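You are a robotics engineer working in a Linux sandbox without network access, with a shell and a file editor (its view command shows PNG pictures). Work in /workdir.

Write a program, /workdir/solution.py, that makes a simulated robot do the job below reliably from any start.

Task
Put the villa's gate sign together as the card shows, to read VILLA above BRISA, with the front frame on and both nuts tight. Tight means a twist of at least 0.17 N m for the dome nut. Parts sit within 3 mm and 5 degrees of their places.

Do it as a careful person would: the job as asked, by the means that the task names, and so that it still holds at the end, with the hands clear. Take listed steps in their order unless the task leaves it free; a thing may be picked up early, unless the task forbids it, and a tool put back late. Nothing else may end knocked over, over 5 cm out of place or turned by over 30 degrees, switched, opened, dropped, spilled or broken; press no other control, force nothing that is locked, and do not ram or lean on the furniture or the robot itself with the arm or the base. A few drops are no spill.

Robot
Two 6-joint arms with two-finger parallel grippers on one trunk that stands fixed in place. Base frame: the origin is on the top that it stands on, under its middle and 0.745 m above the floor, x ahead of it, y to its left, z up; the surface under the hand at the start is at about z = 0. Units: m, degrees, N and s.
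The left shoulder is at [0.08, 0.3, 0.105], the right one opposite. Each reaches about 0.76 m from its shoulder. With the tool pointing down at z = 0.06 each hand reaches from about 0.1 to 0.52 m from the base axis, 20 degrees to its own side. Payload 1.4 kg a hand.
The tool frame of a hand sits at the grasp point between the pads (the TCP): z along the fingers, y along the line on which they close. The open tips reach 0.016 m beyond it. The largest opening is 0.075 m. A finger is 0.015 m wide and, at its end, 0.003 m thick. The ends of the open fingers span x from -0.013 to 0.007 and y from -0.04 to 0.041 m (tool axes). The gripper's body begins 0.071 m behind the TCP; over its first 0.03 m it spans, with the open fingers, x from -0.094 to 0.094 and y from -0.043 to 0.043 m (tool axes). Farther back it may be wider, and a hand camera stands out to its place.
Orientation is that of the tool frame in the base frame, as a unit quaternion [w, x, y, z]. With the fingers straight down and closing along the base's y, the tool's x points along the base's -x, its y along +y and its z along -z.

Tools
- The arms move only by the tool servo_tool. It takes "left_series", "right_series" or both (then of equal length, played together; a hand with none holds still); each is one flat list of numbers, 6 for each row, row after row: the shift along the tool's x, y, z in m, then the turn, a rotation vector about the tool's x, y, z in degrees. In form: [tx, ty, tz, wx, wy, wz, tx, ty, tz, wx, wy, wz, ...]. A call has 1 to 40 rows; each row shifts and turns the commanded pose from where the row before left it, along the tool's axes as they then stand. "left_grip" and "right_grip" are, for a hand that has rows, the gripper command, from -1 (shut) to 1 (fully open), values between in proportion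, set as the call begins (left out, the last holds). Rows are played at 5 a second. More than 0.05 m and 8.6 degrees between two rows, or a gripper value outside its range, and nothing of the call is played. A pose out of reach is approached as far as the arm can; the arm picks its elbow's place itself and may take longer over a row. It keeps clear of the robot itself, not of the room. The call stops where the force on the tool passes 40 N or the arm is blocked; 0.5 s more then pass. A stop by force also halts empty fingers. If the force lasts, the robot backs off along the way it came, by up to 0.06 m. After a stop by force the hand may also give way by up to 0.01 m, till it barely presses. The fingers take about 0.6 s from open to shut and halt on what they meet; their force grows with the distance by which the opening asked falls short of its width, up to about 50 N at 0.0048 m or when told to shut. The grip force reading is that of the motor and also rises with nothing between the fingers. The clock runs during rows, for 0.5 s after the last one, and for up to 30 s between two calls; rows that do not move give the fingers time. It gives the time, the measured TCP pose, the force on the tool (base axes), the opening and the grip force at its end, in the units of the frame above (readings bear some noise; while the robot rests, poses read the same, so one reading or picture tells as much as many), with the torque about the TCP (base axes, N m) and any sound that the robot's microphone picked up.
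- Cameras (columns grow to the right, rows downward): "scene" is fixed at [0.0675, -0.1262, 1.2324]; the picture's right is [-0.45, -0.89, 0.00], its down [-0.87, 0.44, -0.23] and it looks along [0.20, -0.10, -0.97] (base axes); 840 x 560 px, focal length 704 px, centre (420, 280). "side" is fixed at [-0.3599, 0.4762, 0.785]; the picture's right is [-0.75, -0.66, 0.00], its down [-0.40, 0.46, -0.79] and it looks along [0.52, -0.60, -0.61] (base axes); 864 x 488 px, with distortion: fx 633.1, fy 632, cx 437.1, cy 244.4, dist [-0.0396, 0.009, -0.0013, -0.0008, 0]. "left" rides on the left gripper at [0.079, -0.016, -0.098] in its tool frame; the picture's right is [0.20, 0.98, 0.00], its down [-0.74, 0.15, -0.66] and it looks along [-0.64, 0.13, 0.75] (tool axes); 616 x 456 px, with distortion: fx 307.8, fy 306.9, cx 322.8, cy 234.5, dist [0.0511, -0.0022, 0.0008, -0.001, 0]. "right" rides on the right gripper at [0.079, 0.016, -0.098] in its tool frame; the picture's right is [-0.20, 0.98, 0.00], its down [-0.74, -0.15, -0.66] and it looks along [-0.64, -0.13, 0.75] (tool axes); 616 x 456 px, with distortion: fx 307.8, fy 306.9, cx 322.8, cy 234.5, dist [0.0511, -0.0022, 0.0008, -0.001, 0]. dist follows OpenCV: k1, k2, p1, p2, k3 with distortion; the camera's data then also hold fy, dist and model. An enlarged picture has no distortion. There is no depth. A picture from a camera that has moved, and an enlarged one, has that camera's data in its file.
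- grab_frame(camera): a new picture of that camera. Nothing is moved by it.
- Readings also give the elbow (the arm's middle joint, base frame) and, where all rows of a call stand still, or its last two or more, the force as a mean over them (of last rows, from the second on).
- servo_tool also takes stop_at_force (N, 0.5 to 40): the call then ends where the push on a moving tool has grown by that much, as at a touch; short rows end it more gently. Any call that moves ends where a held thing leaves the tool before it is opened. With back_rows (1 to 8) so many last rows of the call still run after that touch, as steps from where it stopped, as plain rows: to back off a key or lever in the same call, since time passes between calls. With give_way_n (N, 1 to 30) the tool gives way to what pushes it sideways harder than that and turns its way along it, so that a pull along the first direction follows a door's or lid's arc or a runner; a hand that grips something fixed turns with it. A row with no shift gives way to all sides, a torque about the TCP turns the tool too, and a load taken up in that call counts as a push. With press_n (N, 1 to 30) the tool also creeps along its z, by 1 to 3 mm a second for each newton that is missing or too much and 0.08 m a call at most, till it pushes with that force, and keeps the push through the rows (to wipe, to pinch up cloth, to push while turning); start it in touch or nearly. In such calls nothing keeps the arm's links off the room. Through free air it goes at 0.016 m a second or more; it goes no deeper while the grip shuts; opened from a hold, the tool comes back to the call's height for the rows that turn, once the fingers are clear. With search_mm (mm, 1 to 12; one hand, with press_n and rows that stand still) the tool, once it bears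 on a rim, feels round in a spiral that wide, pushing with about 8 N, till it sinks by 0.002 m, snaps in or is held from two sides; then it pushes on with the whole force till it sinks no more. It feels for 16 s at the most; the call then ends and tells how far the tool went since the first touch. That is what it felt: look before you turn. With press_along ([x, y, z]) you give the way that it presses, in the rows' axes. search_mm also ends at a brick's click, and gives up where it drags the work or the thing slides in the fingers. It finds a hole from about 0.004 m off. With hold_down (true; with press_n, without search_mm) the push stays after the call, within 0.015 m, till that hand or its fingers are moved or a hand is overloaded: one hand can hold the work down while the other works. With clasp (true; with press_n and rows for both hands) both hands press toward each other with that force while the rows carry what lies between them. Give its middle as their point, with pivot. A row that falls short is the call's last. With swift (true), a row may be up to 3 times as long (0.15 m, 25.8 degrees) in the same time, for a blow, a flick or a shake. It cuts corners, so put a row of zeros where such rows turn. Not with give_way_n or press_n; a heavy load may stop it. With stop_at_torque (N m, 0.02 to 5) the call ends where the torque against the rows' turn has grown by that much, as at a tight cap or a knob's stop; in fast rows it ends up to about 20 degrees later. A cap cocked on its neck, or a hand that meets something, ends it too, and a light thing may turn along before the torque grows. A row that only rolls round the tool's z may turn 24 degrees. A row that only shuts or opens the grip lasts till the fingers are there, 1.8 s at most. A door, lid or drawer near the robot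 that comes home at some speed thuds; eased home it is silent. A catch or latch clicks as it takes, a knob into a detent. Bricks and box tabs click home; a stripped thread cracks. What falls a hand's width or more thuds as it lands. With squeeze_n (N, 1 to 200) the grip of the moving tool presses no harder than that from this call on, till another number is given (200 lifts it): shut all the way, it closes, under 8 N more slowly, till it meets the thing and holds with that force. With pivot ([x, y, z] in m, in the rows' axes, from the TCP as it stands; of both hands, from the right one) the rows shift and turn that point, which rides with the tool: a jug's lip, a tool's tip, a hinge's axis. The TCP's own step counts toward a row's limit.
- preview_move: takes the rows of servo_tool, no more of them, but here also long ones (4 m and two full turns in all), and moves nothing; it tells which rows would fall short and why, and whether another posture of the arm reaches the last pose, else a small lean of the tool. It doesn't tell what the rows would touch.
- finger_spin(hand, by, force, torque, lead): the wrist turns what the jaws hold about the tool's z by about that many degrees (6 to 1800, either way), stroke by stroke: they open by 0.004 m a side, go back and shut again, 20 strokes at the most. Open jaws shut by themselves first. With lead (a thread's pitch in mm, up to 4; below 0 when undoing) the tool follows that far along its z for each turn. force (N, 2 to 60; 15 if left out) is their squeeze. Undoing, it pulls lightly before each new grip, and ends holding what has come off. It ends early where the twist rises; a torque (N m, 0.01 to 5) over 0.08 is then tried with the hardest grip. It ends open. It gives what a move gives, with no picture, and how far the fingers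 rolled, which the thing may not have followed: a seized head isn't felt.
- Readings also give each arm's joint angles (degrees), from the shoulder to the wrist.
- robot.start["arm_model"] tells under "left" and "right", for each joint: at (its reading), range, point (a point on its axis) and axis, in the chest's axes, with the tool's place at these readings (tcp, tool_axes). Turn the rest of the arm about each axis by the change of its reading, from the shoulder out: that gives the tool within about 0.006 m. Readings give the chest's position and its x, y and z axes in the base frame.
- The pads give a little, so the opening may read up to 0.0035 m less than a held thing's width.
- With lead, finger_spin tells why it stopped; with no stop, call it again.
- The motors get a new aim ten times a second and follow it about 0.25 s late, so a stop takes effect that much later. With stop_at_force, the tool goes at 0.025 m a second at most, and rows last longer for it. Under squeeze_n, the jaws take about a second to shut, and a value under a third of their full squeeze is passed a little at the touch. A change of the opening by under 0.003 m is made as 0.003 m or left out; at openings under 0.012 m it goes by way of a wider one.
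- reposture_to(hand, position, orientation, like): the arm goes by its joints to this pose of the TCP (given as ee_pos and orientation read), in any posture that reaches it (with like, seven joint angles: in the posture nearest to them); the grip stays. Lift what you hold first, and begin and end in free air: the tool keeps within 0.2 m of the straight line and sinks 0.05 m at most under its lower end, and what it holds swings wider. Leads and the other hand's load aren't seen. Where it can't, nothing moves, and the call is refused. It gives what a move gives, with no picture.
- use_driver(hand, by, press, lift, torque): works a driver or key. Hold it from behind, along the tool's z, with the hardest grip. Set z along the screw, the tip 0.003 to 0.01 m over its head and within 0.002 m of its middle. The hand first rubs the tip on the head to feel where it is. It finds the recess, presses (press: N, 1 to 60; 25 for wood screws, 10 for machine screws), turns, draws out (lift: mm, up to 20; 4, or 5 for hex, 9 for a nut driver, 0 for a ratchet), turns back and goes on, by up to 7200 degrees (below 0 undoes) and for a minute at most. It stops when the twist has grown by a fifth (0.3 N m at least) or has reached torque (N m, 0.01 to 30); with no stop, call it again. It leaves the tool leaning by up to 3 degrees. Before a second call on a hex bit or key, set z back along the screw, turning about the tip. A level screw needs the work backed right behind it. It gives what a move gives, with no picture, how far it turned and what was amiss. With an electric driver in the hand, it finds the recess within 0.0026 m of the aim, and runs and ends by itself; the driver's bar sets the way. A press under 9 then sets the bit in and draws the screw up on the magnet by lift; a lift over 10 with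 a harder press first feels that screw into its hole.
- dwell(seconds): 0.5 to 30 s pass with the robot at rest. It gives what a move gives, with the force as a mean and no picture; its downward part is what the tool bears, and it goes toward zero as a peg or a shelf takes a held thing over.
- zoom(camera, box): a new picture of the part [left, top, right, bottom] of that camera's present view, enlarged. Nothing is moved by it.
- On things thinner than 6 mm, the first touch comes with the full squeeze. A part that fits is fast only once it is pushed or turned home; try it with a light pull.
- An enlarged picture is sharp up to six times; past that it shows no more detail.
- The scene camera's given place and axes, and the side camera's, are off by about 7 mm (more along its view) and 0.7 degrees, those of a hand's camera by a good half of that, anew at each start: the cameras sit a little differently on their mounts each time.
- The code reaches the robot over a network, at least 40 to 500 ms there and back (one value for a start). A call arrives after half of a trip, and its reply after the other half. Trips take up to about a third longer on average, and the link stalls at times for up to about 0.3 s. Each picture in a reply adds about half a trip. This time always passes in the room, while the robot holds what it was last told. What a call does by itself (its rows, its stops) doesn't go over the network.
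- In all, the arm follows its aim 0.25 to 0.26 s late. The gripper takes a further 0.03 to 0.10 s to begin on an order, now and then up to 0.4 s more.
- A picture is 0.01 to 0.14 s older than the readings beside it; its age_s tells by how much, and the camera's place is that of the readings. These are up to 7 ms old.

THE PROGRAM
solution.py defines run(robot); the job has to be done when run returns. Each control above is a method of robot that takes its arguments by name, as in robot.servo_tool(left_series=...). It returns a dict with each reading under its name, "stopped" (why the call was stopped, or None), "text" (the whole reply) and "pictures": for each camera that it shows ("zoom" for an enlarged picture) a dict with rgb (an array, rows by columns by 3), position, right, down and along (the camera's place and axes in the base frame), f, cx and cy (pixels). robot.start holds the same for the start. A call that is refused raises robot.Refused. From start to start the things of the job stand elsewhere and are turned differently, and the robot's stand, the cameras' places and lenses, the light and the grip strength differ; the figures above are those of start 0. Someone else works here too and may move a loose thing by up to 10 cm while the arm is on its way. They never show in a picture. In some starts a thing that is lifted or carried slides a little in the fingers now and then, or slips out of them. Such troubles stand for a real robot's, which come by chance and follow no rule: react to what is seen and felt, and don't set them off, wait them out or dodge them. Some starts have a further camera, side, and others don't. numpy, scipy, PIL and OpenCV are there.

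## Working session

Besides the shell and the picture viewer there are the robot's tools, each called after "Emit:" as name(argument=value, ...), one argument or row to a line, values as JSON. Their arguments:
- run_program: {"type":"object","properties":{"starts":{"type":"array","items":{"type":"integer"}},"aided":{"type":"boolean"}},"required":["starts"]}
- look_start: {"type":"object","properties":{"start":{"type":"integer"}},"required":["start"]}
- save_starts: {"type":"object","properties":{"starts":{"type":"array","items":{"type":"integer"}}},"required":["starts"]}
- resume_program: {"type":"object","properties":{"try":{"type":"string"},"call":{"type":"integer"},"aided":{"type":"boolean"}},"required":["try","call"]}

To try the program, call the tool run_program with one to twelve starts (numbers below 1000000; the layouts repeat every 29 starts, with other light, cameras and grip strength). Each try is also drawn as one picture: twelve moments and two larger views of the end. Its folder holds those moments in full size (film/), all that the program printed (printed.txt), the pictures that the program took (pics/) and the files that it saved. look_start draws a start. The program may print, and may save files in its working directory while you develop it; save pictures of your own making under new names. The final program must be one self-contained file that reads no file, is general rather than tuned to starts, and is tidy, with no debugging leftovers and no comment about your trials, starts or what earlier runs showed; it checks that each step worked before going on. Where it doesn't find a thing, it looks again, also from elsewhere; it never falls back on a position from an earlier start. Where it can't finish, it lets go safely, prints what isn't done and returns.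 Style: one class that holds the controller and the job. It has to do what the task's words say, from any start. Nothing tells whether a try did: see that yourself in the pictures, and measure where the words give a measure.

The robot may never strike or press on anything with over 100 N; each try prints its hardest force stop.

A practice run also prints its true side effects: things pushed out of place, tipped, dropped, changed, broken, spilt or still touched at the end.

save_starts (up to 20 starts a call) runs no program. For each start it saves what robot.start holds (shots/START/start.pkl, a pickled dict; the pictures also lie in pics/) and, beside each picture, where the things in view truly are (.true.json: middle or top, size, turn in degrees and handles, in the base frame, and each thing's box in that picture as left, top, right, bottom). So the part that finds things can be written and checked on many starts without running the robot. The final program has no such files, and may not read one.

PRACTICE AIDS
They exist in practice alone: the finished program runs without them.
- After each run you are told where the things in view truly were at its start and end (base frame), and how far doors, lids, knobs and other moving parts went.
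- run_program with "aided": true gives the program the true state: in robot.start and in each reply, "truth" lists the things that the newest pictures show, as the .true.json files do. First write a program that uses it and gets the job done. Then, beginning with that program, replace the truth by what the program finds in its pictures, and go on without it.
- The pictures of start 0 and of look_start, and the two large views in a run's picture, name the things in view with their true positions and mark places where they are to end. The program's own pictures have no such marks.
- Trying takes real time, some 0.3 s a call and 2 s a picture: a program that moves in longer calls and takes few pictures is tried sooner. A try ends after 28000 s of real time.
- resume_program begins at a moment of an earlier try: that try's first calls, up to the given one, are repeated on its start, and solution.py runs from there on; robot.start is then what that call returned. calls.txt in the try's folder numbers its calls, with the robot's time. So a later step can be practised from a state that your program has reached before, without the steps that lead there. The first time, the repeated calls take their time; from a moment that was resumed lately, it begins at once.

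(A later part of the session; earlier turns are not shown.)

```bash
cd /workdir && cat parts/b_vision.py
```

```text
# ---------------------------------------------------------------- shapes of the parts

TILE_TOP, PLATE_TOP, WALL_TOP, BOSS_TOP, STUD_TOP, REST_TOP, FRAME_TOP, NUT_TOP = 9, 3, 7.4, 12.2, 26, 14, 5, 18.5
STUD_X, ROW_Y, PITCH = 100, 33.5, 30.45
POT_TOP, CARD_TOP = 118, 280
MAP, CELL = np.array([-320, 800, -920, 920]), 2
WORDS = ("VILLA", "BRISA")
PLATE = [(118, -20), (118, 20), (85, 70.6), (-85, 70.6), (-118, 20), (-118, -20), (-85, -70.6), (85, -70.6)]
NUT_PROFILE = [(12, 0), (12.5, 0.5), (12.8, 1.6), (12.8, 9.8), (12.5, 11.3), (12, 11.8), (9.2, 15), (7.3, 16.6), (4, 18)]
LETTERS = {
    "V": [(3, [(-7.4, 9.6), (0.2, -9)]), (1.4, [(0.2, -10.5), (8, 9.6)]), (1.2, [(-11.2, 9.6), (-1.8, 9.6)]),
          (1.2, [(3.8, 9.6), (11.6, 9.6)])],
    "I": [(3, [(0, 9), (0, -10)]), (1.2, [(-5, 9.6), (5, 9.6)]), (1.2, [(-5, -10.4), (5, -10.4)])],
    "L": [(3, [(-3.8, 9), (-3.8, -10)]), (1.2, [(-9, 9.6), (1.8, 9.6)]),
          (1.4, [(-9, -10.4), (7, -10.2), (8.6, -4.5)])],
    "A": [(3, [(0, 8), (7.4, -10)]), (1.4, [(-0.4, 9.6), (-8, -10)]), (1.2, [(-5, -3.3), (4, -3.3)]),
          (1.2, [(-11.6, -10.4), (-3.5, -10.4)]), (1.2, [(1.8, -10.4), (11, -10.4)])],
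    "B": [(3, [(-4, 9), (-4, -10)]), (1.2, [(-9, 9.6), (2, 9.6), (5, 7.5), (5, 2.5), (2, 0), (-4, 0)]),
          (1.2, [(2, 0), (6.5, -2.5), (6.5, -8), (3, -10.4), (-9, -10.4)]),
          (3, [(5.6, 6.5), (5.6, 3.5)]), (3, [(7.3, -3.5), (7.3, -7)])],
    "R": [(3, [(-4.6, 9), (-4.6, -10)]), (1.2, [(-9.6, 9.6), (2, 9.6), (5, 7.5), (5, 2.3), (2, -0.5), (-4, -0.5)]),
          (1.2, [(-9.6, -10.4), (0.5, -10.4)]), (3, [(5.8, 6.5), (5.8, 3.3)]),
          (2.6, [(3.5, -1.5), (5.5, -4.5), (6.5, -9), (8.5, -10)])],
    "S": [(1.3, [(5.8, 4), (5.8, 9.5), (4, 8.3), (0, 9.7), (-4, 8.8), (-6, 6)]),
          (2.8, [(-5.8, 5), (-4.5, 2.3), (4, -1.8), (5.9, -5)]),
          (1.3, [(6, -6), (4, -9.5), (0, -10.5), (-5, -9), (-7, -10.3), (-7, -3.5)])],
}
BLUE_INSIDE, DARK_INSIDE, BRASS_INSIDE = np.array([[1, 0, -1, 0], [0.6, 0.3, -0.2, 0], [0, 0, 0, 1]])


def line(a, b, count, inset=0.08):
    """Points and directions along an edge. Seen from above, the inside lies to the left."""
    a, b = (np.append(p, 0)[:3].astype(float) for p in (a, b))
    return a + np.linspace(inset, 1 - inset, count)[:, None] * (b - a), np.tile((b - a) / np.linalg.norm(b - a), (count, 1))


def arc(centre, radius, angles, sense=1):
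    c, s = np.cos(angles), np.sin(angles)
    return np.append(centre, 0)[:3] + np.c_[c, s, 0 * c] * radius, np.c_[-s, c, 0 * c] * sense


def skyline(edge, profile, eye):
    """Moves an edge to that point of its cross-section (outward, up) which stands out most for the eye."""
    points, along = edge
    out = np.c_[along[:, 1], -along[:, 0], 0 * along[:, 0]]
    options = np.stack([points + out * a + (0, 0, b) for a, b in profile], 1)
    angle = np.arctan2(((options - eye) * out[:, None]).sum(-1), eye[2] - options[..., 2])
    return options[np.arange(len(points)), angle.argmax(1)], along


def flanks(centre, radius, low, high, eye, count):
    """The two straight outlines of an upright cylinder."""
    toward = eye[:2] - centre
    angles = np.arctan2(toward[1], toward[0]) + np.array([1, -1]) * np.arccos(min(radius / np.hypot(*toward), 1))
    right, left = arc(centre, radius, angles)[0][:, :2]
    return [line((*right, low), (*right, high), count), line((*left, high), (*left, low), count)]


def joined(edges, colour):
    points, along = (np.vstack(part) for part in zip(*edges))
    return points, along, np.tile(colour, (len(points), 1))


def tile_edges(eye):
    w, end, band = 14.86, 28.9, 18
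    x, t = np.linspace(13.5, -13.5, 20), np.linspace(0, 2 * np.pi, 14, endpoint=False)
    wave = np.c_[x, -20.36 - 1.15 * np.sin(x * 0.419), 0 * x], np.c_[-1 + 0 * x, 0.482 * np.cos(x * 0.419), 0 * x]
    dot = np.c_[5.97 * np.cos(t), 22.24 - 3.1 * np.sin(t), 0 * t], np.c_[-5.97 * np.sin(t), -3.1 * np.cos(t), 0 * t]
    points, along, colour = joined(
        [line((w, end), (-w, end), 12), line((-w, end), (-w, band), 7, 0.15), line((-w, band), (w, band), 14),
         line((w, band), (w, end), 7, 0.15), line((-w, -end), (w, -end), 12), line((w, -end), (w, -21), 6, 0.15),
         line((-w, -21), (-w, -end), 6, 0.15), wave, dot], BLUE_INSIDE)
    return points + (0, 0, TILE_TOP), along, colour


def sign_edges(eye, framed=False):
    edges = []
    for a, b in zip(PLATE, PLATE[1:] + PLATE[:1]):
        profile = [(-0.3, 0), (0, 0.4), (0, PLATE_TOP - 0.4), (-0.3, PLATE_TOP)]
        points, along = line(a, b, 44 if a[1] == b[1] else 18, 0.04)
        if a[1] == b[1]:
            profile += [(-3.75, WALL_TOP)] + [(0, BOSS_TOP + FRAME_TOP)] * framed
        points, along = skyline((points, along), profile, eye)
        keep = ((np.abs(points[:, 0]) > 47) | (points[:, 1] < 60)) & (points[:, 2] < BOSS_TOP)
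        edges.append((points[keep], along[keep]))
    studs = [edge for x in (-STUD_X, STUD_X) for edge in flanks(np.array([x, 0]), 2.9, 18.5, STUD_TOP - 1.2, eye, 4)]
    return tuple(np.vstack(pair) for pair in zip(joined(edges, DARK_INSIDE), joined(studs, -DARK_INSIDE)))


def frame_edges(eye):
    edges = []
    for s in (1, -1):
        for a, b, count in (((85, 70.7), (-85, 70.7), 34), ((85, 14), (85, 70.7), 12), ((85, -70.7), (85, -14), 12),
                            ((-74, 60), (74, 60), 30), ((74, 60), (74, 6.9), 12), ((74, 6.9), (-74, 6.9), 30),
                            ((-74, 6.9), (-74, 60), 12)):
            edges.append(line(np.multiply(a, s), np.multiply(b, s), count, 0.06))
        edges.append(arc((STUD_X * s, 0), 12.95, np.linspace(-2.2, 2.2, 14) + (s < 0) * np.pi))
    profile = [(-0.3, 0), (0, 0.3), (0, FRAME_TOP - 0.3), (-0.3, FRAME_TOP)]
    return joined([skyline(edge, profile, eye) for edge in edges], DARK_INSIDE)


def nut_edges(eye):
    ring = arc((0, 0), 0, np.linspace(0, 2 * np.pi, 56, endpoint=False))
    return joined([skyline(ring, NUT_PROFILE, eye)] + flanks(np.zeros(2), 12.8, 1.6, 9.8, eye, 6), BRASS_INSIDE)


def finger_edges(eye, opening=75):
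    edges = []
    for s in (1, -1):
        corners = np.array([(-29.7, 0.2, -11.8), (-5.6, 0, 15.9), (5.7, 0, 16), (5.8, 1.3, 16.15), (5.8, 2.1, 16.15),
                            (5.4, 2.9, 16.6), (5.5, 7.8, -11), (5.6, 16.4, -31.8)]) * (1, s, 1) + (0, s * opening / 2, 0)
        for i, count in ((0, 14), (1, 8), (3, 4), (5, 14), (6, 10)):
            edges.append(line(*corners[i:i + 2][::-s], count, 0.12))
    return joined(edges, DARK_INSIDE)


def hand_blocks(opening):
    """Corners of convex blocks that cover the gripper as its own camera sees it."""
    fingers = [np.vstack([box(x, (s * opening / 2, s * (opening / 2 + thick)), (z,)) for x, thick, z in levels])
               for s in (1, -1) for levels in ((((-6.7, 6.3), 3.5, 17), ((-31, 6.3), 8.5, -11)),
                                               (((-31, 6.3), 8.5, -11), ((-70, 6.3), 30, -62)))]
    return fingers + [box((-94, 8), (-62, 62), (-58, -100))]


def rectangle(x0, x1, y0, y1):
    return np.array([(x0, y0), (x1, y0), (x1, y1), (x0, y1)], float)


def disc(x, y, a, b=None):
    return arc((x, y), (a, b or a, 0), np.linspace(0, 2 * np.pi, 24))[0][:, :2]


def prism(polygon, low, high):
    return np.vstack([np.c_[polygon, np.full(len(polygon), z)] for z in (low, high)])


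WOOD, IRON, WHITE, BLUE, TEAL, YELLOW, BRASS = ((160, 128, 90), (52, 50, 50), (185, 180, 165), (35, 55, 125),
                                                (60, 115, 135), (190, 160, 40), (135, 90, 30))
TONES = np.array([[0.17, 1, 0], [0.17, -1, -1], [0.17, 0, 1]], np.float32)
TILE_SHAPE = rectangle(-15, 15, -29, 29)
FRAME_SHAPES = [rectangle(-85, 85, 60, 70.7), rectangle(-85, 85, -70.7, -60), rectangle(-STUD_X, STUD_X, -7, 7),
                rectangle(74, 85, -70, 70), rectangle(-85, -74, -70, 70), disc(STUD_X, 0, 13), disc(-STUD_X, 0, 13)]
REST_SHAPES = [rectangle(47, 61, -78, 78), rectangle(-61, -47, -78, 78)]
SIGN_SHAPES = [np.array(PLATE, float), disc(-25, 85, 16), disc(25, 85, 16)]
# For each kind of part: half the size of its template, the step, the turns to try, and the coloured polygons.
LOOKS = {
    "tile": (35, 2.5, range(0, 360, 10), [(WHITE, TILE_SHAPE), (BLUE, rectangle(-15, 15, 18, 29)),
                                          (YELLOW, disc(0, 22.2, 6, 3.1)), (TEAL, rectangle(-15, 15, -29, -20.4)),
                                          ((140, 140, 150), rectangle(-8, 8, -11, 10))]),
    "nut": (22, 2, [0], [(BRASS, disc(0, 0, 13))]),
    "sign": (130, 5, range(0, 360, 6), [(IRON, shape) for shape in SIGN_SHAPES]),
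    "frame": (116, 4, range(-180, 0, 4), [(IRON, shape) for shape in FRAME_SHAPES + REST_SHAPES]),
}
EDGES = {"tile": tile_edges, "nut": nut_edges, "sign": sign_edges, "frame": frame_edges}
FACE = {"tile": TILE_TOP, "nut": 9, "sign": PLATE_TOP, "frame": FRAME_TOP / 2}


# ---------------------------------------------------------------- seeing

def camera_pose(picture):
    axes = np.array([picture["right"], picture["down"], picture["along"]], float).T
    return pose(nearest_rotation(axes), np.multiply(picture["position"], 1000))


def make_view(picture, T):
    """A picture with its lens and pose, a fourth channel that is low on brass, and a mask of the pixels to ignore."""
    rgb = picture["rgb"].astype(np.float32)
    return {"image": np.dstack([rgb, np.log(rgb + 12) @ np.float32([-40, -80, 120])]), "pose": T,
            "f": picture["f"], "cx": picture["cx"], "cy": picture["cy"], "hidden": np.zeros(rgb.shape[:2], np.uint8)}


def project(view, points):
    P = apply(inverse(view["pose"]), points)
    depth = np.maximum(P[..., 2], 1)
    return P[..., :2] / depth[..., None] * view["f"] + (view["cx"], view["cy"]), depth


def sample(image, uv, outside=0):
    uv = (uv - 0.5).astype(np.float32)
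    return cv2.remap(image, uv[..., 0], uv[..., 1], cv2.INTER_LINEAR, borderValue=(outside,) * 4)


def plane_grid(x0, x1, y0, y1, step):
    x, y = np.meshgrid(np.arange(x0, x1, step) + step / 2, np.arange(y0, y1, step) + step / 2)
    return np.stack([x, y, 0 * x], -1)


def colours(view, grid):
    """Log brightness, redness and blueness at the points of a grid; not a number where they are not in view."""
    uv, depth = project(view, grid)
    blur = 0.4 * np.linalg.norm(grid[0, 1] - grid[0, 0]) * view["f"] / np.median(depth)
    image = cv2.GaussianBlur(view["image"], (0, 0), float(np.clip(blur, 0.3, 8)))
    image[view["hidden"] > 0] = np.nan
    return np.log(sample(image, uv, np.nan)[..., :3] + 12) @ TONES


def hide(view, blocks):
    for block in blocks:
        hull = cv2.convexHull(np.clip(project(view, block)[0], -9999, 9999).astype(np.int32))
        cv2.fillConvexPoly(view["hidden"], hull, 1)


@lru_cache(maxsize=None)
def template(kind, degrees):
    half, step, _, shapes = LOOKS[kind]
    count = 4 * round(half / step)
    image = np.full((2 * count, 2 * count, 3), WOOD, np.float32)
    for colour, polygon in shapes:
        corners = polygon @ turn(2, degrees * DEG)[:2, :2].T * 4 / step + count - 0.5
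        cv2.fillPoly(image, [np.round(corners).astype(np.int32)], colour)
    return np.log(cv2.resize(image, None, fx=0.25, fy=0.25, interpolation=cv2.INTER_AREA) + 12) @ TONES


def spot(view, kind, z, bounds):
    """Places within bounds (x0, x1, y0, y1) that look like a part, best first, as (likeness, pose)."""
    half, step, angles, _ = LOOKS[kind]
    grid = plane_grid(*np.add(bounds, (-half, half, -half, half)), step) + (0, 0, z + FACE[kind])
    image = colours(view, grid)
    if np.isnan(image).all():
        return []
    image = np.nan_to_num(image - np.nanmedian(image, (0, 1)))
    pattern = template(kind, 0)
    size, ones = len(pattern), np.ones(pattern.shape[:2], np.float32)
    total = [cv2.matchTemplate(image[..., i], ones, cv2.TM_CCORR) for i in range(3)]
    spread = cv2.matchTemplate((image ** 2).sum(-1), ones, cv2.TM_CCORR) - sum(t * t for t in total) / ones.size
    scores = np.stack([cv2.matchTemplate(image, template(kind, angle), cv2.TM_CCOEFF) for angle in angles])
    best = 2 * scores.max(0) / (spread + pattern.var((0, 1)).sum() * ones.size)
    peaks = np.argwhere((best == cv2.dilate(best, np.ones((size // 2 | 1,) * 2))) & (best > 0.25))
    found = [(best[j, i], flat(*grid[j, i, :2] + (size - 1) * step / 2, angles[scores[:, j, i].argmax()] * DEG, z))
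             for j, i in peaks]
    return sorted(found, key=lambda item: -item[0])


def outline(view, T, model):
    """The model's visible edge points with their colour cues, pixels, outward normals and pixels per mm."""
    points, along, colour = model(apply(inverse(T), view["pose"][None, :3, 3])[0])
    uv, depth = project(view, apply(T, points))
    tangent = project(view, apply(T, points + 0.05 * along))[0] - uv
    normal = tangent[:, ::-1] * (-1, 1) / (np.linalg.norm(tangent, axis=1, keepdims=True) + 1e-9)
    seen = ((sample(view["hidden"], uv[:, None], 1)[:, 0] == 0) & (uv > 5).all(1)
            & (uv < np.array(view["image"].shape[1::-1]) - 5).all(1))
    return points[seen], colour[seen], uv[seen], normal[seen], view["f"] / depth[seen]


def sweep(view, model, guess, radius, width):
    """Slides the model's outline across the picture. Returns the pose with the best contrast and that contrast."""
    points, colour, uv, normal, scale = outline(view, guess, model)
    if len(points) < 8:
        return guess, 0
    count = int(np.ceil(1.5 * radius / width))
    offsets = plane_grid(-count - 0.5, count, -count - 0.5, count, 1).reshape(-1, 3) * radius / count
    image = cv2.GaussianBlur(view["image"], (0, 0), float(np.clip(0.5 * width * scale.mean(), 0.5, 8)))
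    spots = uv[:, None] + offsets[:, :2] * scale[:, None, None]
    across = (normal * width * scale[:, None])[:, None]
    rise = ((sample(image, spots + across, np.nan) - sample(image, spots - across, np.nan)) * colour[:, None]).sum(-1)
    score = (np.nan_to_num(np.tanh(rise / 35)) * (sample(view["hidden"], spots, 1) == 0)).mean(0)
    return pose(p=view["pose"][:3, :3] @ offsets[score.argmax()]) @ guess, score.max()


def find_edges(view, T, model, reach):
    """Looks for the model's edges within reach. Returns model points, image normals, found pixels, and which count."""
    points, colour, uv, normal, scale = outline(view, T, model)
    if not len(points):
        return points, normal, uv, np.zeros(0, bool)
    step = np.maximum(reach * scale / 24, 0.25)
    count, half = 24, int(np.clip(1.2 / np.median(step), 1, 5) + 0.5)
    offsets = np.arange(-count - half, count + half + 1) * step[:, None]
    spots = uv[:, None] + offsets[..., None] * normal[:, None]
    profile = sum(sample(view["image"], spots + k * normal[:, None, ::-1] * (1, -1)) for k in (-2, -1, 0, 1, 2)) / 5
    value = (profile * colour[:, None]).sum(-1)
    rise = value[:, 2 * half:] - value[:, :-2 * half]
    rise *= sample(view["hidden"], spots[:, half:-half], 1) == 0
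    peak = (rise * np.exp(-0.5 * (np.arange(-count, count + 1) / count) ** 2))[:, 1:-1].argmax(1) + 1
    a, b, c = (rise[np.arange(len(peak)), peak + k] for k in (-1, 0, 1))
    fine = np.clip(0.5 * (a - c) / np.minimum(a - 2 * b + c, -1e-6), -1, 1)
    good = (b >= a) & (b >= c) & (b > max(4, 0.15 * np.percentile(b, 80)))
    return points, normal, uv + normal * ((peak - count + fine) * step)[:, None], good


def fit(views, model, guess, slack, reaches):
    """Refines a pose on the edges in the views. Slack is the guess's uncertainty (mm, degrees) in its own axes.

    Returns the pose, the share of the visible edge points that agree with it, and their number.
    """
    T, prior = guess, np.diag(1 / (np.asarray(slack, float) * (1, 1, 1, DEG, DEG, DEG)) ** 2)
    for reach in reaches:
        found = [(view, *find_edges(view, T, model, reach)) for view in views]
        for _ in range(5):
            H, g, agree, visible = prior.copy(), -prior @ to_vector(inverse(guess) @ T), 0, 0
            for view, points, normal, target, good in found:
                M = inverse(view["pose"]) @ T
                P = apply(M, points)
                uv = P[:, :2] / P[:, 2:] * view["f"] + (view["cx"], view["cy"])
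                pixel = P[:, 2] / view["f"]
                error = ((target - uv) * normal).sum(1) * pixel
                push = np.c_[normal, -(normal * P[:, :2]).sum(1) / P[:, 2]] @ M[:3, :3]
                J, noise = np.c_[push, np.cross(points, push)], np.hypot(0.5 * pixel, 0.05)
                weight = good / noise ** 2 / (1 + (error / np.maximum(1.5 * noise, reach / 4)) ** 2) ** 2
                H, g = H + (J.T * weight) @ J, g + (J.T * weight) @ error
                agree, visible = agree + (good & (np.abs(error) < 2.5 * noise)).sum(), visible + len(good)
            T = T @ to_pose(np.linalg.solve(H, g))
    return T, agree / max(visible, 1), agree


def locate(view, model, guess, radius, slack):
    """The best fit within radius of a guess, as fit gives it."""
    reaches = [reach for reach in (16, 8, 4, 2, 1, 0.6) if reach <= max(radius, 2)]
    best = fit([view], model, guess, slack, reaches)
    if best[1] < 0.8 and radius > 2:
        start = sweep(view, model, guess, radius, np.clip(radius / 12, 0.7, 2))[0]
        best = max(best, *(fit([view], model, start, slack, reaches[-n:]) for n in (3, 5)), key=lambda result: result[2])
    return best


def read_letter(view, T):
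    """The letter on a tile and its lead over the next best one."""
    grid = plane_grid(-13, 13, -14, 14, 0.5) + (0, 0, TILE_TOP)
    tones = colours(view, apply(T, grid))
    ink = np.nan_to_num(np.nanmean(tones[..., 0]) - tones[..., 0]) if np.isfinite(tones).any() else 0 * grid[..., 0]
    scores = {}
    for letter, strokes in LETTERS.items():
        drawn = np.zeros((280, 260), np.float32)
        for width, stroke in strokes:
            cv2.polylines(drawn, [np.round((np.array(stroke) + (13, 14)) * 10).astype(np.int32)], False, 1, int(width * 10))
        drawn = cv2.GaussianBlur(cv2.resize(drawn, ink.shape[::-1], interpolation=cv2.INTER_AREA), (0, 0), 0.8)
        scores[letter] = np.corrcoef(drawn.ravel(), ink.ravel())[0, 1]
    first, second = sorted(scores, key=scores.get)[:-3:-1]
    return first, scores[first] - scores[second], scores[first]


def scenery(view, sign, frame):
    """Heights of the pots and the card over the map's cells; not a number where the view does not tell."""
    grid = plane_grid(*MAP, 2 * CELL)
    tones = colours(view, grid)
    unseen = np.isnan(tones[..., 0])
    middle = (grid[..., 0] > 100) & (grid[..., 0] < 500) & (np.abs(grid[..., 1]) < 500)
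    light, red, blue = np.moveaxis(np.nan_to_num(tones - np.nanmedian(tones[middle], 0)), -1, 0)
    known = np.zeros(unseen.shape, np.uint8)
    for T, shape in ((sign, rectangle(-125, 125, -78, 108)), (frame, rectangle(-120, 120, -85, 85))):
        if T is not None:
            paint(known, T, shape, 1, 0, 2 * CELL)

    def cleaned(mask, *steps):
        mask = (mask & (known == 0)).astype(np.uint8)
        for operation, size in steps:
            kernel = cv2.getStructuringElement(cv2.MORPH_ELLIPSE, (size // (2 * CELL) | 1,) * 2)
            mask = cv2.morphologyEx(mask, operation, kernel)
        return mask

    clay = cleaned((red > 0.14) & (light < 0.12), (cv2.MORPH_CLOSE, 14), (cv2.MORPH_OPEN, 10), (cv2.MORPH_CLOSE, 60),
                   (cv2.MORPH_OPEN, 40))
    for contour in cv2.findContours(clay, cv2.RETR_EXTERNAL, cv2.CHAIN_APPROX_SIMPLE)[0]:
        if np.ptp(contour[:, 0], axis=0).max() * 2 * CELL < 260:
            cv2.fillConvexPoly(clay, cv2.convexHull(contour), 1)
    eye = view["pose"][:3, 3]
    behind = eye[:2] + (grid[..., :2] - eye[:2]) * eye[2] / (eye[2] - 60)
    pots = clay & sample(clay | unseen, (behind - MAP[::2]) / (2 * CELL), 1)
    pots = cv2.dilate(pots, cv2.getStructuringElement(cv2.MORPH_ELLIPSE, (13, 13)))
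    card = cleaned((blue - red > 0.28) & (grid[..., 0] > 430), (cv2.MORPH_CLOSE, 10), (cv2.MORPH_OPEN, 70))
    depth = np.cumsum(np.maximum.accumulate(card, 1), 1) * 2 * CELL
    ramp = np.roll(np.minimum(3 * depth, CARD_TOP).astype(np.float32), -2, 1)
    heights = np.maximum(pots * np.float32(POT_TOP), cv2.dilate(ramp, np.ones((9, 1))))
    heights[unseen & (heights == 0)] = np.nan
    return cv2.resize(heights, None, fx=2, fy=2, interpolation=cv2.INTER_NEAREST)


def paint(heights, T, polygon, height, margin, cell=CELL):
    """Raises a map of heights over a polygon of the part at T."""
    corners = (apply(T, prism(polygon, 0, 0))[:len(polygon), :2] - MAP[::2]) / cell - 0.5
    corners, layer = [np.round(corners * 16).astype(np.int32)], np.zeros(heights.shape, np.uint8)
    cv2.fillPoly(layer, corners, 1, shift=4)
    if margin >= cell:
        cv2.polylines(layer, corners, True, 1, round(2 * margin / cell), shift=4)
    heights[(layer > 0) & (heights < height)] = height
```

```bash
cd /workdir && cat parts/c_grasp.py parts/z_debug.py
```

```text
# ---------------------------------------------------------------- grasps and the room that the hand takes

HOVER, TRAY_END, STAGE_ROOM = 45, 76.2, 52
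RADIUS = {"tile": 34, "nut": 16, "sign": 125, "frame": 115}
SHAPES = {"tile": [TILE_SHAPE], "nut": [disc(0, 0, 13)], "frame": FRAME_SHAPES}
HEIGHT = {"tile": TILE_TOP, "nut": NUT_TOP, "frame": FRAME_TOP}
UNDERSIDE = {"tile": box((-15, 0, 15), (-29, -10, 10, 29)), "nut": prism(disc(0, 0, 13)[::3], 0, 0),
             "frame": np.vstack([box(np.linspace(-85, 85, 11), np.linspace(-70, 70, 9)), box((-113, -100, 100, 113), (-9, 9))])}
HAND_BODY = np.vstack([box(np.linspace(-94, 6, 5), (-44, -22, 0, 22, 44), (-70, -100)), box((63, 95), (-30, 0, 30), (-82, -114)),
                       box((25,), (-12, 12), (-110,)), box((-76, -44, -12), (-32, 0, 32), (-140, -190))])
WRIST_BODY = box((-40, 20, 80), (-45, 45), (-45, 20, 85))
FOREARM_BODY = box((60, 130, 200), (-35, 35), (15,))


def hand_points(opening, width):
    """Points of the hand in the tool frame, for fingers that go from an opening to a width."""
    fingers = [box(np.linspace(far, 6, 3), np.outer((1, -1), (width / 2 + 2.6, opening / 2, opening / 2 + thick)).ravel(), (z,))
               for z, far, thick in ((TIP, -6, 3), (4, -16, 5), (-11, -30, 8), (-32, -48, 17), (-60, -75, 26))]
    return np.vstack(fingers + [HAND_BODY])


HAND_MARGIN = np.clip(0.14 * (TIP - hand_points(0, 0)[:, 2]), 0, 10)


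def make_grasps(ways, leans):
    """Ways are (place of the fingertips, turn, width, opening, cost, whether it serves to mount the part)."""
    return [{"tool": shift(*tips) @ shift(z=3.5 * abs(np.sin(lean * DEG))) @ turn(2, yaw * DEG) @ DOWN
             @ turn(1, -lean * DEG) @ shift(z=-TIP), "width": width, "opening": opening,
             "points": hand_points(opening, width), "closed": hand_points(width + 4, width), "cost": cost + (lean / 12) ** 2, "mounts": mounts and abs(lean) <= most}
            for tips, yaw, width, opening, cost, mounts, most in ways for lean in leans]


GRASPS = {
    "tile": make_grasps([((0, 0, 4.4), yaw, 58, opening, cost, True, 24) for yaw in (0, 180) for opening, cost in ((72, 0), (64, 2))]
                        + [((0, y, 3.5), yaw, 30, opening, cost + abs(y) / 6, False, 0) for yaw in (90, 270)
                           for y in (0, 14, -14) for opening, cost in ((44, 0.5), (36, 2.5))],
                        (0, 8, -8, 16, -16, 24, -24, 32, -32)),
    "nut": make_grasps([((0, 0, 2.8), yaw, 25.5, 42, 0, True, 0) for yaw in range(0, 360, 15)], (0, 10, -10, 20, -20, 30, -30)),
    "frame": make_grasps([((0, y, 0.6), yaw, width, 30, cost, True, 16) for yaw in (0, 180)
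                          for y, width, cost in ((0, 13.8, 0), (65.35, 10.7, 5), (-65.35, 10.7, 5))], (0, 8, -8, 16, -16, 24, -24)),
}


def height_at(heights, points):
    cells = np.nan_to_num((points[..., :2] - MAP[::2]) / CELL).astype(int)
    return heights[np.clip(cells[..., 1], 0, heights.shape[0] - 1), np.clip(cells[..., 0], 0, heights.shape[1] - 1)]


def headroom(heights, points, needed=0):
    return (points[..., 2] - needed - height_at(heights, points)).min(-1)


def robot_heights():
    """The robot's own plates, pedestals and mast."""
    heights = np.zeros(plane_grid(*MAP, CELL).shape[:2], np.float32)
    for hand in SIDE:
        paint(heights, arm_base(hand), rectangle(-36, 36, -100, 100), 12, 0)
        paint(heights, arm_base(hand), disc(0, 0, 46), 150, 0)
    paint(heights, np.eye(4), disc(0, 0, 50), 30, 0)
    paint(heights, np.eye(4), disc(0, 0, 28), 900, 0)
    return heights


import pickle, os, time, sys
np.set_printoptions(precision=2, suppress=True, linewidth=200)
def v6(T): return to_vector(T) / (1, 1, 1, DEG, DEG, DEG)
def _overlay(view, items, gamma=.7):
    im = (255 * (view['image'][..., 2::-1] / 255.) ** gamma).astype(np.uint8).copy()
    im[view['hidden'] > 0] = im[view['hidden'] > 0] // 4 * 3 + np.array([50, 0, 0], np.uint8)
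    for model, T in items:
        pts, n, tg, good = find_edges(view, T, model, .7)
        if not len(pts): continue
        uv, d = project(view, apply(T, pts)); e = np.abs(((tg - uv) * n).sum(1)) * d / view['f']
        for p, g, ee, dd in zip(uv, good, e, d):
            cv2.circle(im, tuple(int(a) for a in (p - .5) * 16), 18, (0, 255, 0) if g and ee < 2.5 * np.hypot(.5 * dd / view['f'], .05) else (0, 0, 255), -1, cv2.LINE_AA, 4)
    return im
def _trace(self, text):
    with open('trace.txt', 'a') as f: f.write(f"{self.count if hasattr(self,'count') else 0} {self.reading.get('clock', 0):.0f}s {text}\n")
def _note(self, text, view=None, items=(), loud=False, chart=False):
    self.notes = getattr(self, 'notes', 0) + 1
    _trace(self, (f'[{self.notes}] ' if view is not None or chart else '') + text)
    if loud and getattr(self, 'verbose', False): print(text)
    if view is not None:
        im = _overlay(view, items); cv2.putText(im, f'{self.notes} {text[:12]}', (4, 16), 0, .5, (0, 0, 255), 1, cv2.LINE_AA)
        cv2.imwrite(f'n{self.notes:04d}.jpg', im, [cv2.IMWRITE_JPEG_QUALITY, 85])
    if chart:
        H = self.heights(); im = cv2.applyColorMap(np.uint8(np.minimum(np.sqrt(H) * 16, 255)), cv2.COLORMAP_JET)
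        cv2.imwrite(f'n{self.notes:04d}.jpg', np.ascontiguousarray(np.swapaxes(im, 0, 1)[::-1, ::-1]))
    if loud or chart:
        state = {k: v for k, v in self.__dict__.items() if k not in ('robot', 'fixtures', 'lens', 'reading', 'scenery')}
        state['scenery'] = cv2.imencode('.png', np.nan_to_num(self.scenery, nan=999).astype(np.uint16))[1]
        pickle.dump(state, open(f"state{self.count:04d}.pkl", 'wb'))
GateSign.note, GateSign.trace = _note, _trace
_init = GateSign.__init__
def _resume(self, robot):
    path = '/workdir/resume.txt'
    if robot.start.get('clock', 0) > 1 and os.path.exists(path):
        d, n = open(path).read().split()[:2]
        first = pickle.load(open(f'{d}/first.pkl', 'rb')); start = robot.start
        class R: pass
        r = R(); r.start = first; _init(self, r); self.robot = robot
        self.__dict__.update(pickle.load(open(f'{d}/state{int(n):04d}.pkl', 'rb')))
        s = cv2.imdecode(self.scenery, -1).astype(np.float32); s[s == 999] = np.nan; self.scenery = s
        self.reading.update(robot.servo_tool(left_series=[0.] * 6)); self.count += 1
        survey = self.survey
        def skip(): del self.survey
        self.survey = skip
    else:
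        first = robot.start; _init(self, robot)
    pickle.dump({k: v for k, v in first.items() if k != 'truth'}, open('first.pkl', 'wb'))
GateSign.__init__ = _resume
```

```bash
cd /workdir && sed -n 1,330p parts/d_class.py
```

```text
# ---------------------------------------------------------------- the controller

# Doubt about an arm before it has seen anything: joint zeros, place of its base, place of its fingertips.
ARM_DOUBT = np.r_[np.full(6, 1.5 * DEG), 14, 14, 4, 0.8 * DEG, 0.8 * DEG, DEG, 1, 1, 1]
DRAG = np.array([0.12, 0.12, 0.12, 0.28, 0.28, 0.28]) * DEG
RAISED = np.array([0, 0, 90, 85, 90, 0]) * DEG
UNITS = np.array([1000, 1000, 1000, DEG, DEG, DEG])


class GateSign:
    """A step that goes wrong raises RuntimeError; the job then lets go, surveys the table and carries on."""

    def __init__(self, robot):
        self.robot, self.reading = robot, dict(robot.start)
        self.lens = dict(robot.start["pictures"])
        self.mount = {hand: inverse(self.read_pose(hand)) @ camera_pose(self.lens[hand]) for hand in SIDE}
        self.errors = {hand: np.zeros(len(ARM_DOUBT)) for hand in SIDE}
        self.doubt = {hand: np.diag(ARM_DOUBT ** 2) for hand in SIDE}
        self.drag = {hand: np.zeros(6) for hand in SIDE}
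        self.calibrated, self.oriented, self.parked = set(), set(), set()
        self.fixtures = robot_heights()
        self.scenery = np.full_like(self.fixtures, np.nan)
        self.sign, self.loose, self.held = None, [], None
        self.tiles, self.frame, self.nuts = {}, None, {}
        self.avoided = []

    # ---- readings and the model of each arm

    def call(self, tool, **arguments):
        reply = getattr(self.robot, tool)(**arguments)
        self.reading.update(reply)
        self.count = getattr(self, "count", 0) + 1  #D
        return reply

    def read_pose(self, hand):
        w, x, y, z = self.reading[hand + "_orientation"]
        return pose(Rotation.from_quat([x, y, z, w]).as_matrix(), np.multiply(self.reading[hand + "_ee_pos"], 1000))

    def joints(self, hand):
        q = solve(hand, self.read_pose(hand))
        if np.isnan(q).any():
            q = np.delete(self.reading[hand + "_joint angles"], 2) * DEG
            if hand == "left":
                q = q * (-1, 1, 1, 1, -1, -1) + (0, 0, 0, 0, np.pi, 0)
        return q

    def opening(self, hand):
        return self.reading[hand + "_grip_width"] * 1000

    def true_pose(self, hand, q, errors=None):
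        e = self.errors[hand] if errors is None else errors
        base = arm_base(hand) @ to_pose(e[..., 6:12]) @ inverse(arm_base(hand))
        return base @ forward(hand, q + e[..., :6]) @ pose(p=e[..., 12:])

    def joints_for(self, hand, T):
        e = self.errors[hand]
        base = arm_base(hand) @ inverse(to_pose(e[6:12])) @ inverse(arm_base(hand))
        return solve(hand, base @ T @ pose(p=-e[12:])) - e[:6]

    def tool(self, hand):
        return self.true_pose(hand, self.joints(hand))

    def learn(self, hand, seen, mapped):
        """Corrects the arm's model by how a flat-lying part is seen against where the survey has it."""
        q, steps = self.joints(hand), np.diag(ARM_DOUBT) * 1e-3
        relative = inverse(self.tool(hand)) @ seen
        miss = to_vector(inverse(mapped) @ self.true_pose(hand, q, self.errors[hand] + np.vstack([0 * ARM_DOUBT, steps])) @ relative)
        J = (miss[1:] - miss[0]).T / np.diag(steps)
        noise = np.diag(np.array([4, 4, 0.6, 0.35 * DEG, 0.35 * DEG, DEG]) ** 2)
        for rows in ([2, 3, 4], [0, 1, 5]):
            H, P = J[rows], self.doubt[hand]
            spread = np.linalg.inv(H @ P @ H.T + noise[np.ix_(rows, rows)])
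            if miss[0, rows] @ spread @ miss[0, rows] > 25:
                break
            gain = P @ H.T @ spread
            change = -gain @ miss[0, rows]
            self.errors[hand], self.doubt[hand] = self.errors[hand] + change, P - gain @ H @ P
            miss[0] += J @ change
        return self.tool(hand) @ relative

    # ---- moving

    def play(self, hand, path, **options):
        """Runs the arm through joint postures that begin at its present one."""
        poses = forward(hand, np.vstack([path, path[-1]]))
        rows = to_vector(inverse(poses[:-1]) @ poses[1:]) / UNITS
        self.parked.discard(hand)
        for chunk in np.array_split(rows, (len(rows) + 39) // 40):
            reply = self.call("servo_tool", **{hand + "_series": chunk.ravel().tolist()}, **options)
            if reply["stopped"]:
                raise RuntimeError(f"the {hand} arm was stopped: {reply['stopped']}")

    def densify(self, hand, stations, step):
        """Postures along straight joint paths, at most step mm apart, slow at both ends."""
        fine = np.vstack([np.linspace(a, b, 40) for a, b in zip(stations, stations[1:])])
        poses = forward(hand, fine)
        moves = to_vector(inverse(poses[:-1]) @ poses[1:])
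        sizes = np.maximum(np.linalg.norm(moves[:, :3], axis=1), np.linalg.norm(moves[:, 3:], axis=1) * step / (7 * DEG))
        length = np.r_[0, np.cumsum(sizes + 1e-9)]
        count = int(length[-1] / step) + 1
        paces = np.ones(count) if count < 3 else np.r_[0.35, 0.7, np.ones(count - 1), 0.7, 0.35]
        marks = np.r_[0, np.cumsum(paces)] / paces.sum() * length[-1]
        return np.stack([np.interp(marks, length, column) for column in fine.T], 1)

    def miss(self, hand, target):
        """How far the fingertips are from a target, with a degree counted as 0.7 mm."""
        v = to_vector(inverse(target @ shift(z=TIP)) @ self.tool(hand) @ shift(z=TIP))
        return max(np.linalg.norm(v[:3]), 40 * np.linalg.norm(v[3:]))

    def steer(self, hand, target, within=1.0, tries=3, step=10):
        """A short move to a true tool pose. Joints that reverse are led by the slack that their friction takes up."""
        goal = self.joints_for(hand, target)
        if leeway(goal) < 0.5 * DEG:
            raise RuntimeError(f"a pose is out of the {hand} arm's reach")
        for _ in range(tries):
            now = self.joints(hand)
            way = np.where(np.abs(goal - now) > 0.25 * DRAG, np.sign(goal - now), self.drag[hand])
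            lead = DRAG * (way - self.drag[hand])
            self.play(hand, np.vstack([now, self.densify(hand, [now + lead, goal + lead], step)[1:]]))
            moved = self.joints(hand) - now
            self.drag[hand] = np.where(np.abs(moved) > DRAG, np.sign(moved),
                                       np.clip(self.drag[hand] + (goal - now + lead - moved) / DRAG, -1, 1))
            self.trace(f"steer {np.round((goal - now) / DEG, 2)} left {np.round((goal - self.joints(hand)) / DEG, 2)} {self.miss(hand, target):.2f}")  #D
            if self.miss(hand, target) < within:
                break

    def grip(self, hand, opening, rows=3):
        self.call("servo_tool", **{hand + "_series": [0.0] * 6 * rows, hand + "_grip": float(opening / 37.5 - 1)})

    def room(self, hand, q, heights, points):
        """The least spare height under the hand and the forearm in each posture."""
        _, fore, wrist, _ = links(hand, q + self.errors[hand][:6])
        arm = np.concatenate([apply(fore, FOREARM_BODY), apply(wrist, WRIST_BODY)], -2)
        return np.minimum(headroom(heights, apply(self.true_pose(hand, q), points), HAND_MARGIN), headroom(heights, arm, 10))

    def travel(self, hand, goal, opening=None):
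        """Goes to a posture by the lowest route that keeps the hand and its load clear of everything."""
        if leeway(goal) < 0.5 * DEG:
            raise RuntimeError(f"a pose is out of the {hand} arm's reach")
        heights, now = self.heights(self.held, 12), self.joints(hand)
        width = max(self.opening(hand), opening or 0)
        routes = []
        for rises in sorted(((a, b) for a in (0, 0.15, 0.35, 0.65, 1) for b in (0, 0.15, 0.35, 0.65, 1)), key=sum):
            stations = [now] + [q + rise * (RAISED - q) * (0, 1, 1, 1, 1, 0) for q, rise in zip((now, goal), rises)] + [goal]
            path = self.densify(hand, stations, 8)
            spare = self.room(hand, path, heights, hand_points(width, self.opening(hand)))
            if self.held:
                load = apply(self.true_pose(hand, path) @ self.held["hold"], UNDERSIDE[self.held["kind"]])
                spare = np.minimum(spare, headroom(heights, load))
            routes.append((np.maximum(12 - spare, 0).sum(), stations))
            if routes[-1][0] == 0:
                break
        path = self.densify(hand, min(routes, key=lambda route: route[0])[1], 24 if self.held else 36)
        self.trace(f"travel {hand} {np.round(goal / DEG)} routes {len(routes)} worst {min(r[0] for r in routes):.0f} rows {len(path)}")  #D
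        self.play(hand, path, **({} if opening is None else {hand + "_grip": float(opening / 37.5 - 1)}))
        self.drag[hand] = np.clip((path[-1] - path[max(len(path) - 4, 0)]) / DRAG, -1, 1)

    def park(self, hand, swing=142):
        if hand not in self.parked or swing != 142:
            self.travel(hand, np.array([swing * SIDE[hand], 15, 72, 82, 90, 0]) * DEG if swing == 142
                        else RAISED + (swing * SIDE[hand] * DEG, 0, 0, 0, 0, 0), 75)
            if swing == 142:
                self.parked.add(hand)

    def take_turn(self, hand):
        for other in SIDE:
            if other != hand:
                self.park(other)

    @staticmethod
    def above(T, height):
        """A tool pose lifted straight up at first, and then along the tool's axis."""
        return shift(z=min(height, 14)) @ T @ shift(z=-max(height - 14, 0))

    def rise(self, hand, height):
        """Lifts the hand, as far as it reaches, until the fingertips are at that height."""
        T = self.tool(hand)
        lift = height - apply(T, [(0, 0, TIP)])[0, 2]
        for part in (min(lift, 14), lift):
            if part > 1 and leeway(self.joints_for(hand, self.above(T, part))) > DEG:
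                self.steer(hand, self.above(T, part), tries=1, step=12)

    # ---- looking

    def eye(self, camera):
        return self.tool(camera) @ self.mount[camera] if camera in SIDE else camera_pose(self.lens[camera])

    def look(self, camera, centre=None, radius=None):
        """An undistorted picture of a camera's whole field, or enlarged round a point."""
        lens = self.lens[camera]
        size = np.array(lens["rgb"].shape[1::-1], float)
        middle, half = size / 2, size / 2
        if centre is not None:
            uv, depth = project({**lens, "pose": self.eye(camera)}, [centre])
            half = size / 2 * np.clip(radius * lens["f"] / depth[0] / (size[1] / 2), 0.15, 1)
            middle = np.clip(uv[0], half, size - half)
        picture = self.call("zoom", camera=camera, box=np.round(np.r_[middle - half, middle + half]).astype(int).tolist())
        view = make_view(picture["pictures"]["zoom"], self.eye(camera))
        if camera in SIDE and camera in self.calibrated:
            hide(view, [apply(self.tool(camera), block) for block in hand_blocks(self.opening(camera))])
        return view

    def calibrate(self, hand):
        """Finds where the hand's camera really sits, from the outline of its open fingers."""
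        view = self.look(hand, apply(self.tool(hand), [(0, 0, -5)])[0], 58)
        view["pose"] = self.mount[hand]
        model = partial(finger_edges, opening=self.opening(hand))
        T, share, count = locate(view, model, np.eye(4), 12, (5, 5, 5, 0.3, 0.3, 0.3))
        self.note(f"fingers {hand} {v6(T)} {share:.2f} {count}", view, [(model, T)])  #D
        if share > 0.8 and count > 60:
            self.mount[hand] = inverse(T) @ self.mount[hand]
            self.calibrated.add(hand)

    def identify(self, camera, kind, guess):
        """Takes a close look at a likely place. Returns the part that lies there, if any."""
        near = camera in SIDE
        view = self.look(camera, guess[:3, 3], RADIUS[kind] + 25)
        again = spot(view, kind, guess[2, 3], np.repeat(guess[:2, 3], 2) + (-16, 16, -16, 16))
        tilt = 0.01 if kind == "nut" else 3 if near else 0.5
        T, share, count = locate(view, EDGES[kind], again[0][1] if again else guess, 6,
                                 (6, 6, 15 if kind != "nut" else 0.5, tilt, tilt, 0.01 if kind == "nut" else 6))
        letter, lead, likeness = read_letter(view, T) if kind == "tile" else (None, 1, 1)
        self.note(f"seen {kind} {letter} {v6(T)} share {share:.2f} {count} letter {likeness:.2f} {lead:.2f}", view, [(EDGES[kind], T)])  #D
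        if share < 0.4 or count < 25 or likeness < 0.55 or lead < 0.05:
            return None
        eye = view["pose"][:3, 3]
        T[:3, 3] = eye + (T[:3, 3] - eye) * (eye[2] - guess[2, 3]) / (eye[2] - T[2, 3])
        T = level(T, guess[2, 3])
        return {"kind": kind, "letter": letter, "pose": T, "mapped": None if near or kind == "nut" else T}

    def missing(self):
        """What has still to be found: kinds of parts, and letters for the tiles."""
        wanted = Counter(letter for row, word in enumerate(WORDS) for i, letter in enumerate(word) if (row, i) not in self.tiles)
        wanted.update(sign=self.sign is None, frame=self.frame is None, nut=2 - len(self.nuts))
        return wanted - Counter(part["letter"] or part["kind"] for part in self.loose)

    def search(self, camera):
        """Adds what a camera shows to the map and to the list of parts."""
        view = self.look(camera)
        for kind in ("sign", "frame", "tile", "nut"):
            places = spot(view, kind, REST_TOP * (kind == "frame"), (-80, 680, -780, 780))
            for likeness, guess in places[:16 if kind == "tile" else 5]:
                if likeness < 0.36 or not any(key == kind or (kind == "tile" and len(key) == 1) for key in self.missing()):
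                    break
                taken = [part["pose"] for part in self.loose if part["kind"] == kind]
                if self.sign is not None:
                    taken += [self.sign["pose"] @ T for T in self.tiles.values()] * (kind == "tile")
                    taken += [self.sign["pose"] @ shift(STUD_X * end) for end in self.nuts] * (kind == "nut")
                    taken += [self.sign["pose"]] * (kind == "frame" and len(self.tiles) < 10)
                if any(gap(guess, T) < (45 if camera in SIDE else 20) for T in taken):
                    continue
                part = self.identify(camera, kind, guess)
                if part and kind == "sign":
                    self.sign = part
                elif part and (part["letter"] or kind) in self.missing():
                    self.loose.append(part)
        frames = [part["pose"] for part in self.loose if part["kind"] == "frame"]
        chart = scenery(view, self.sign and self.sign["pose"], frames[0] if frames else self.rest)
        self.scenery = np.where(np.isnan(self.scenery), chart, self.scenery)

    def survey(self):
        """Finds the loose parts afresh, moving the arms out of the way as long as something is missing."""
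        self.loose = []
        for swing in (142, 75, 30):
            for hand in SIDE:
                self.park(hand, swing)
                if hand not in self.calibrated:
                    self.calibrate(hand)
            self.search("scene")
            if not self.missing() and len(self.calibrated) == 2:
                break
        self.note(f"survey: missing {dict(self.missing())}", chart=True)  #D
        if self.missing():
            raise RuntimeError("not found: " + ", ".join(self.missing()))

    rest = None

    def heights(self, without=None, margin=2):
        """A map of how high everything stands. What no camera has shown counts as high as a pot."""
        heights = np.zeros_like(self.fixtures)
        for part in self.loose:
            if part is not without:
                for shape in SHAPES[part["kind"]]:
                    top = apply(part["pose"], prism(shape, 0, HEIGHT[part["kind"]]))[:, 2].max()
                    paint(heights, part["pose"], shape, max(top, HEIGHT[part["kind"]]), 0)
        if self.sign:
            T = level(self.sign["pose"])
            for shape in SIGN_SHAPES:
                paint(heights, T, shape, PLATE_TOP, 0)
            for end in (1, -1):
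                paint(heights, T, disc(STUD_X * end, 0, 13 if end in self.nuts else 4), STUD_TOP + 18 * (end in self.nuts), 0)
            for tile in self.tiles.values():
                paint(heights, T @ tile, TILE_SHAPE * 0.88, PLATE_TOP + TILE_TOP, 0)
        kernel = cv2.getStructuringElement(cv2.MORPH_ELLIPSE, (2 * margin // CELL | 1,) * 2)
        return np.maximum(cv2.dilate(np.maximum(heights, self.fixtures), kernel), np.nan_to_num(self.scenery, nan=POT_TOP))

    def sight(self, hand, part, radius, view=None):
        """Renews a part's pose, in the frame of this arm's model, from its own camera."""
        kind = part["kind"]
        view = view or self.look(hand, part["pose"][:3, 3], RADIUS[kind] + radius + 4)
        model = self.sign_model if kind == "sign" else EDGES[kind]
        angle = 5 if radius > 8 else 0.5
        slack = (radius, radius, 0.15, 0.01, 0.01, 0.01) if kind == "nut" else (radius, radius, radius, angle, angle, angle)
        T, share, count = locate(view, model, part["pose"], radius, slack)
        self.note(f"sight {kind} moved {v6(inverse(part['pose']) @ T)} {share:.2f} {count}", view, [(model, T)])  #D
        if share < 0.45 or count < 20 or (kind == "tile" and radius > 8 and read_letter(view, T)[0] != part["letter"]):
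            raise RuntimeError(f"the {kind} is not where it was")
        if radius > 8 and part["mapped"] is not None:
            T = self.learn(hand, T, part["mapped"])
        part["pose"] = T

    def sign_model(self, eye):
        """The edges of the sign with what has been put on it."""
        edges = [sign_edges(eye, self.frame is not None)]
        if len(self.tiles) == 10:
            for T in self.tiles.values():
                points, along, colour = tile_edges(eye)
                keep = (np.abs(points[:, 0]) < 14) & (np.abs(points[:, 1]) < 26)
                edges.append((apply(T, points)[keep][::2], (along @ T[:3, :3].T)[keep][::2], colour[keep][::2]))
        return tuple(np.vstack(column) for column in zip(*edges))

    def approach(self, hand, goal, stages, look):
        """Goes down to a goal in stages of (height, tolerance), looking after each move."""
        for height, tolerance in stages:
            for _ in range(6):
                self.steer(hand, self.above(goal(), height), max(tolerance / 2, 0.3))
                look()
                self.trace(f"stage {height}: miss {self.miss(hand, self.above(goal(), height)):.2f}")  #D
```

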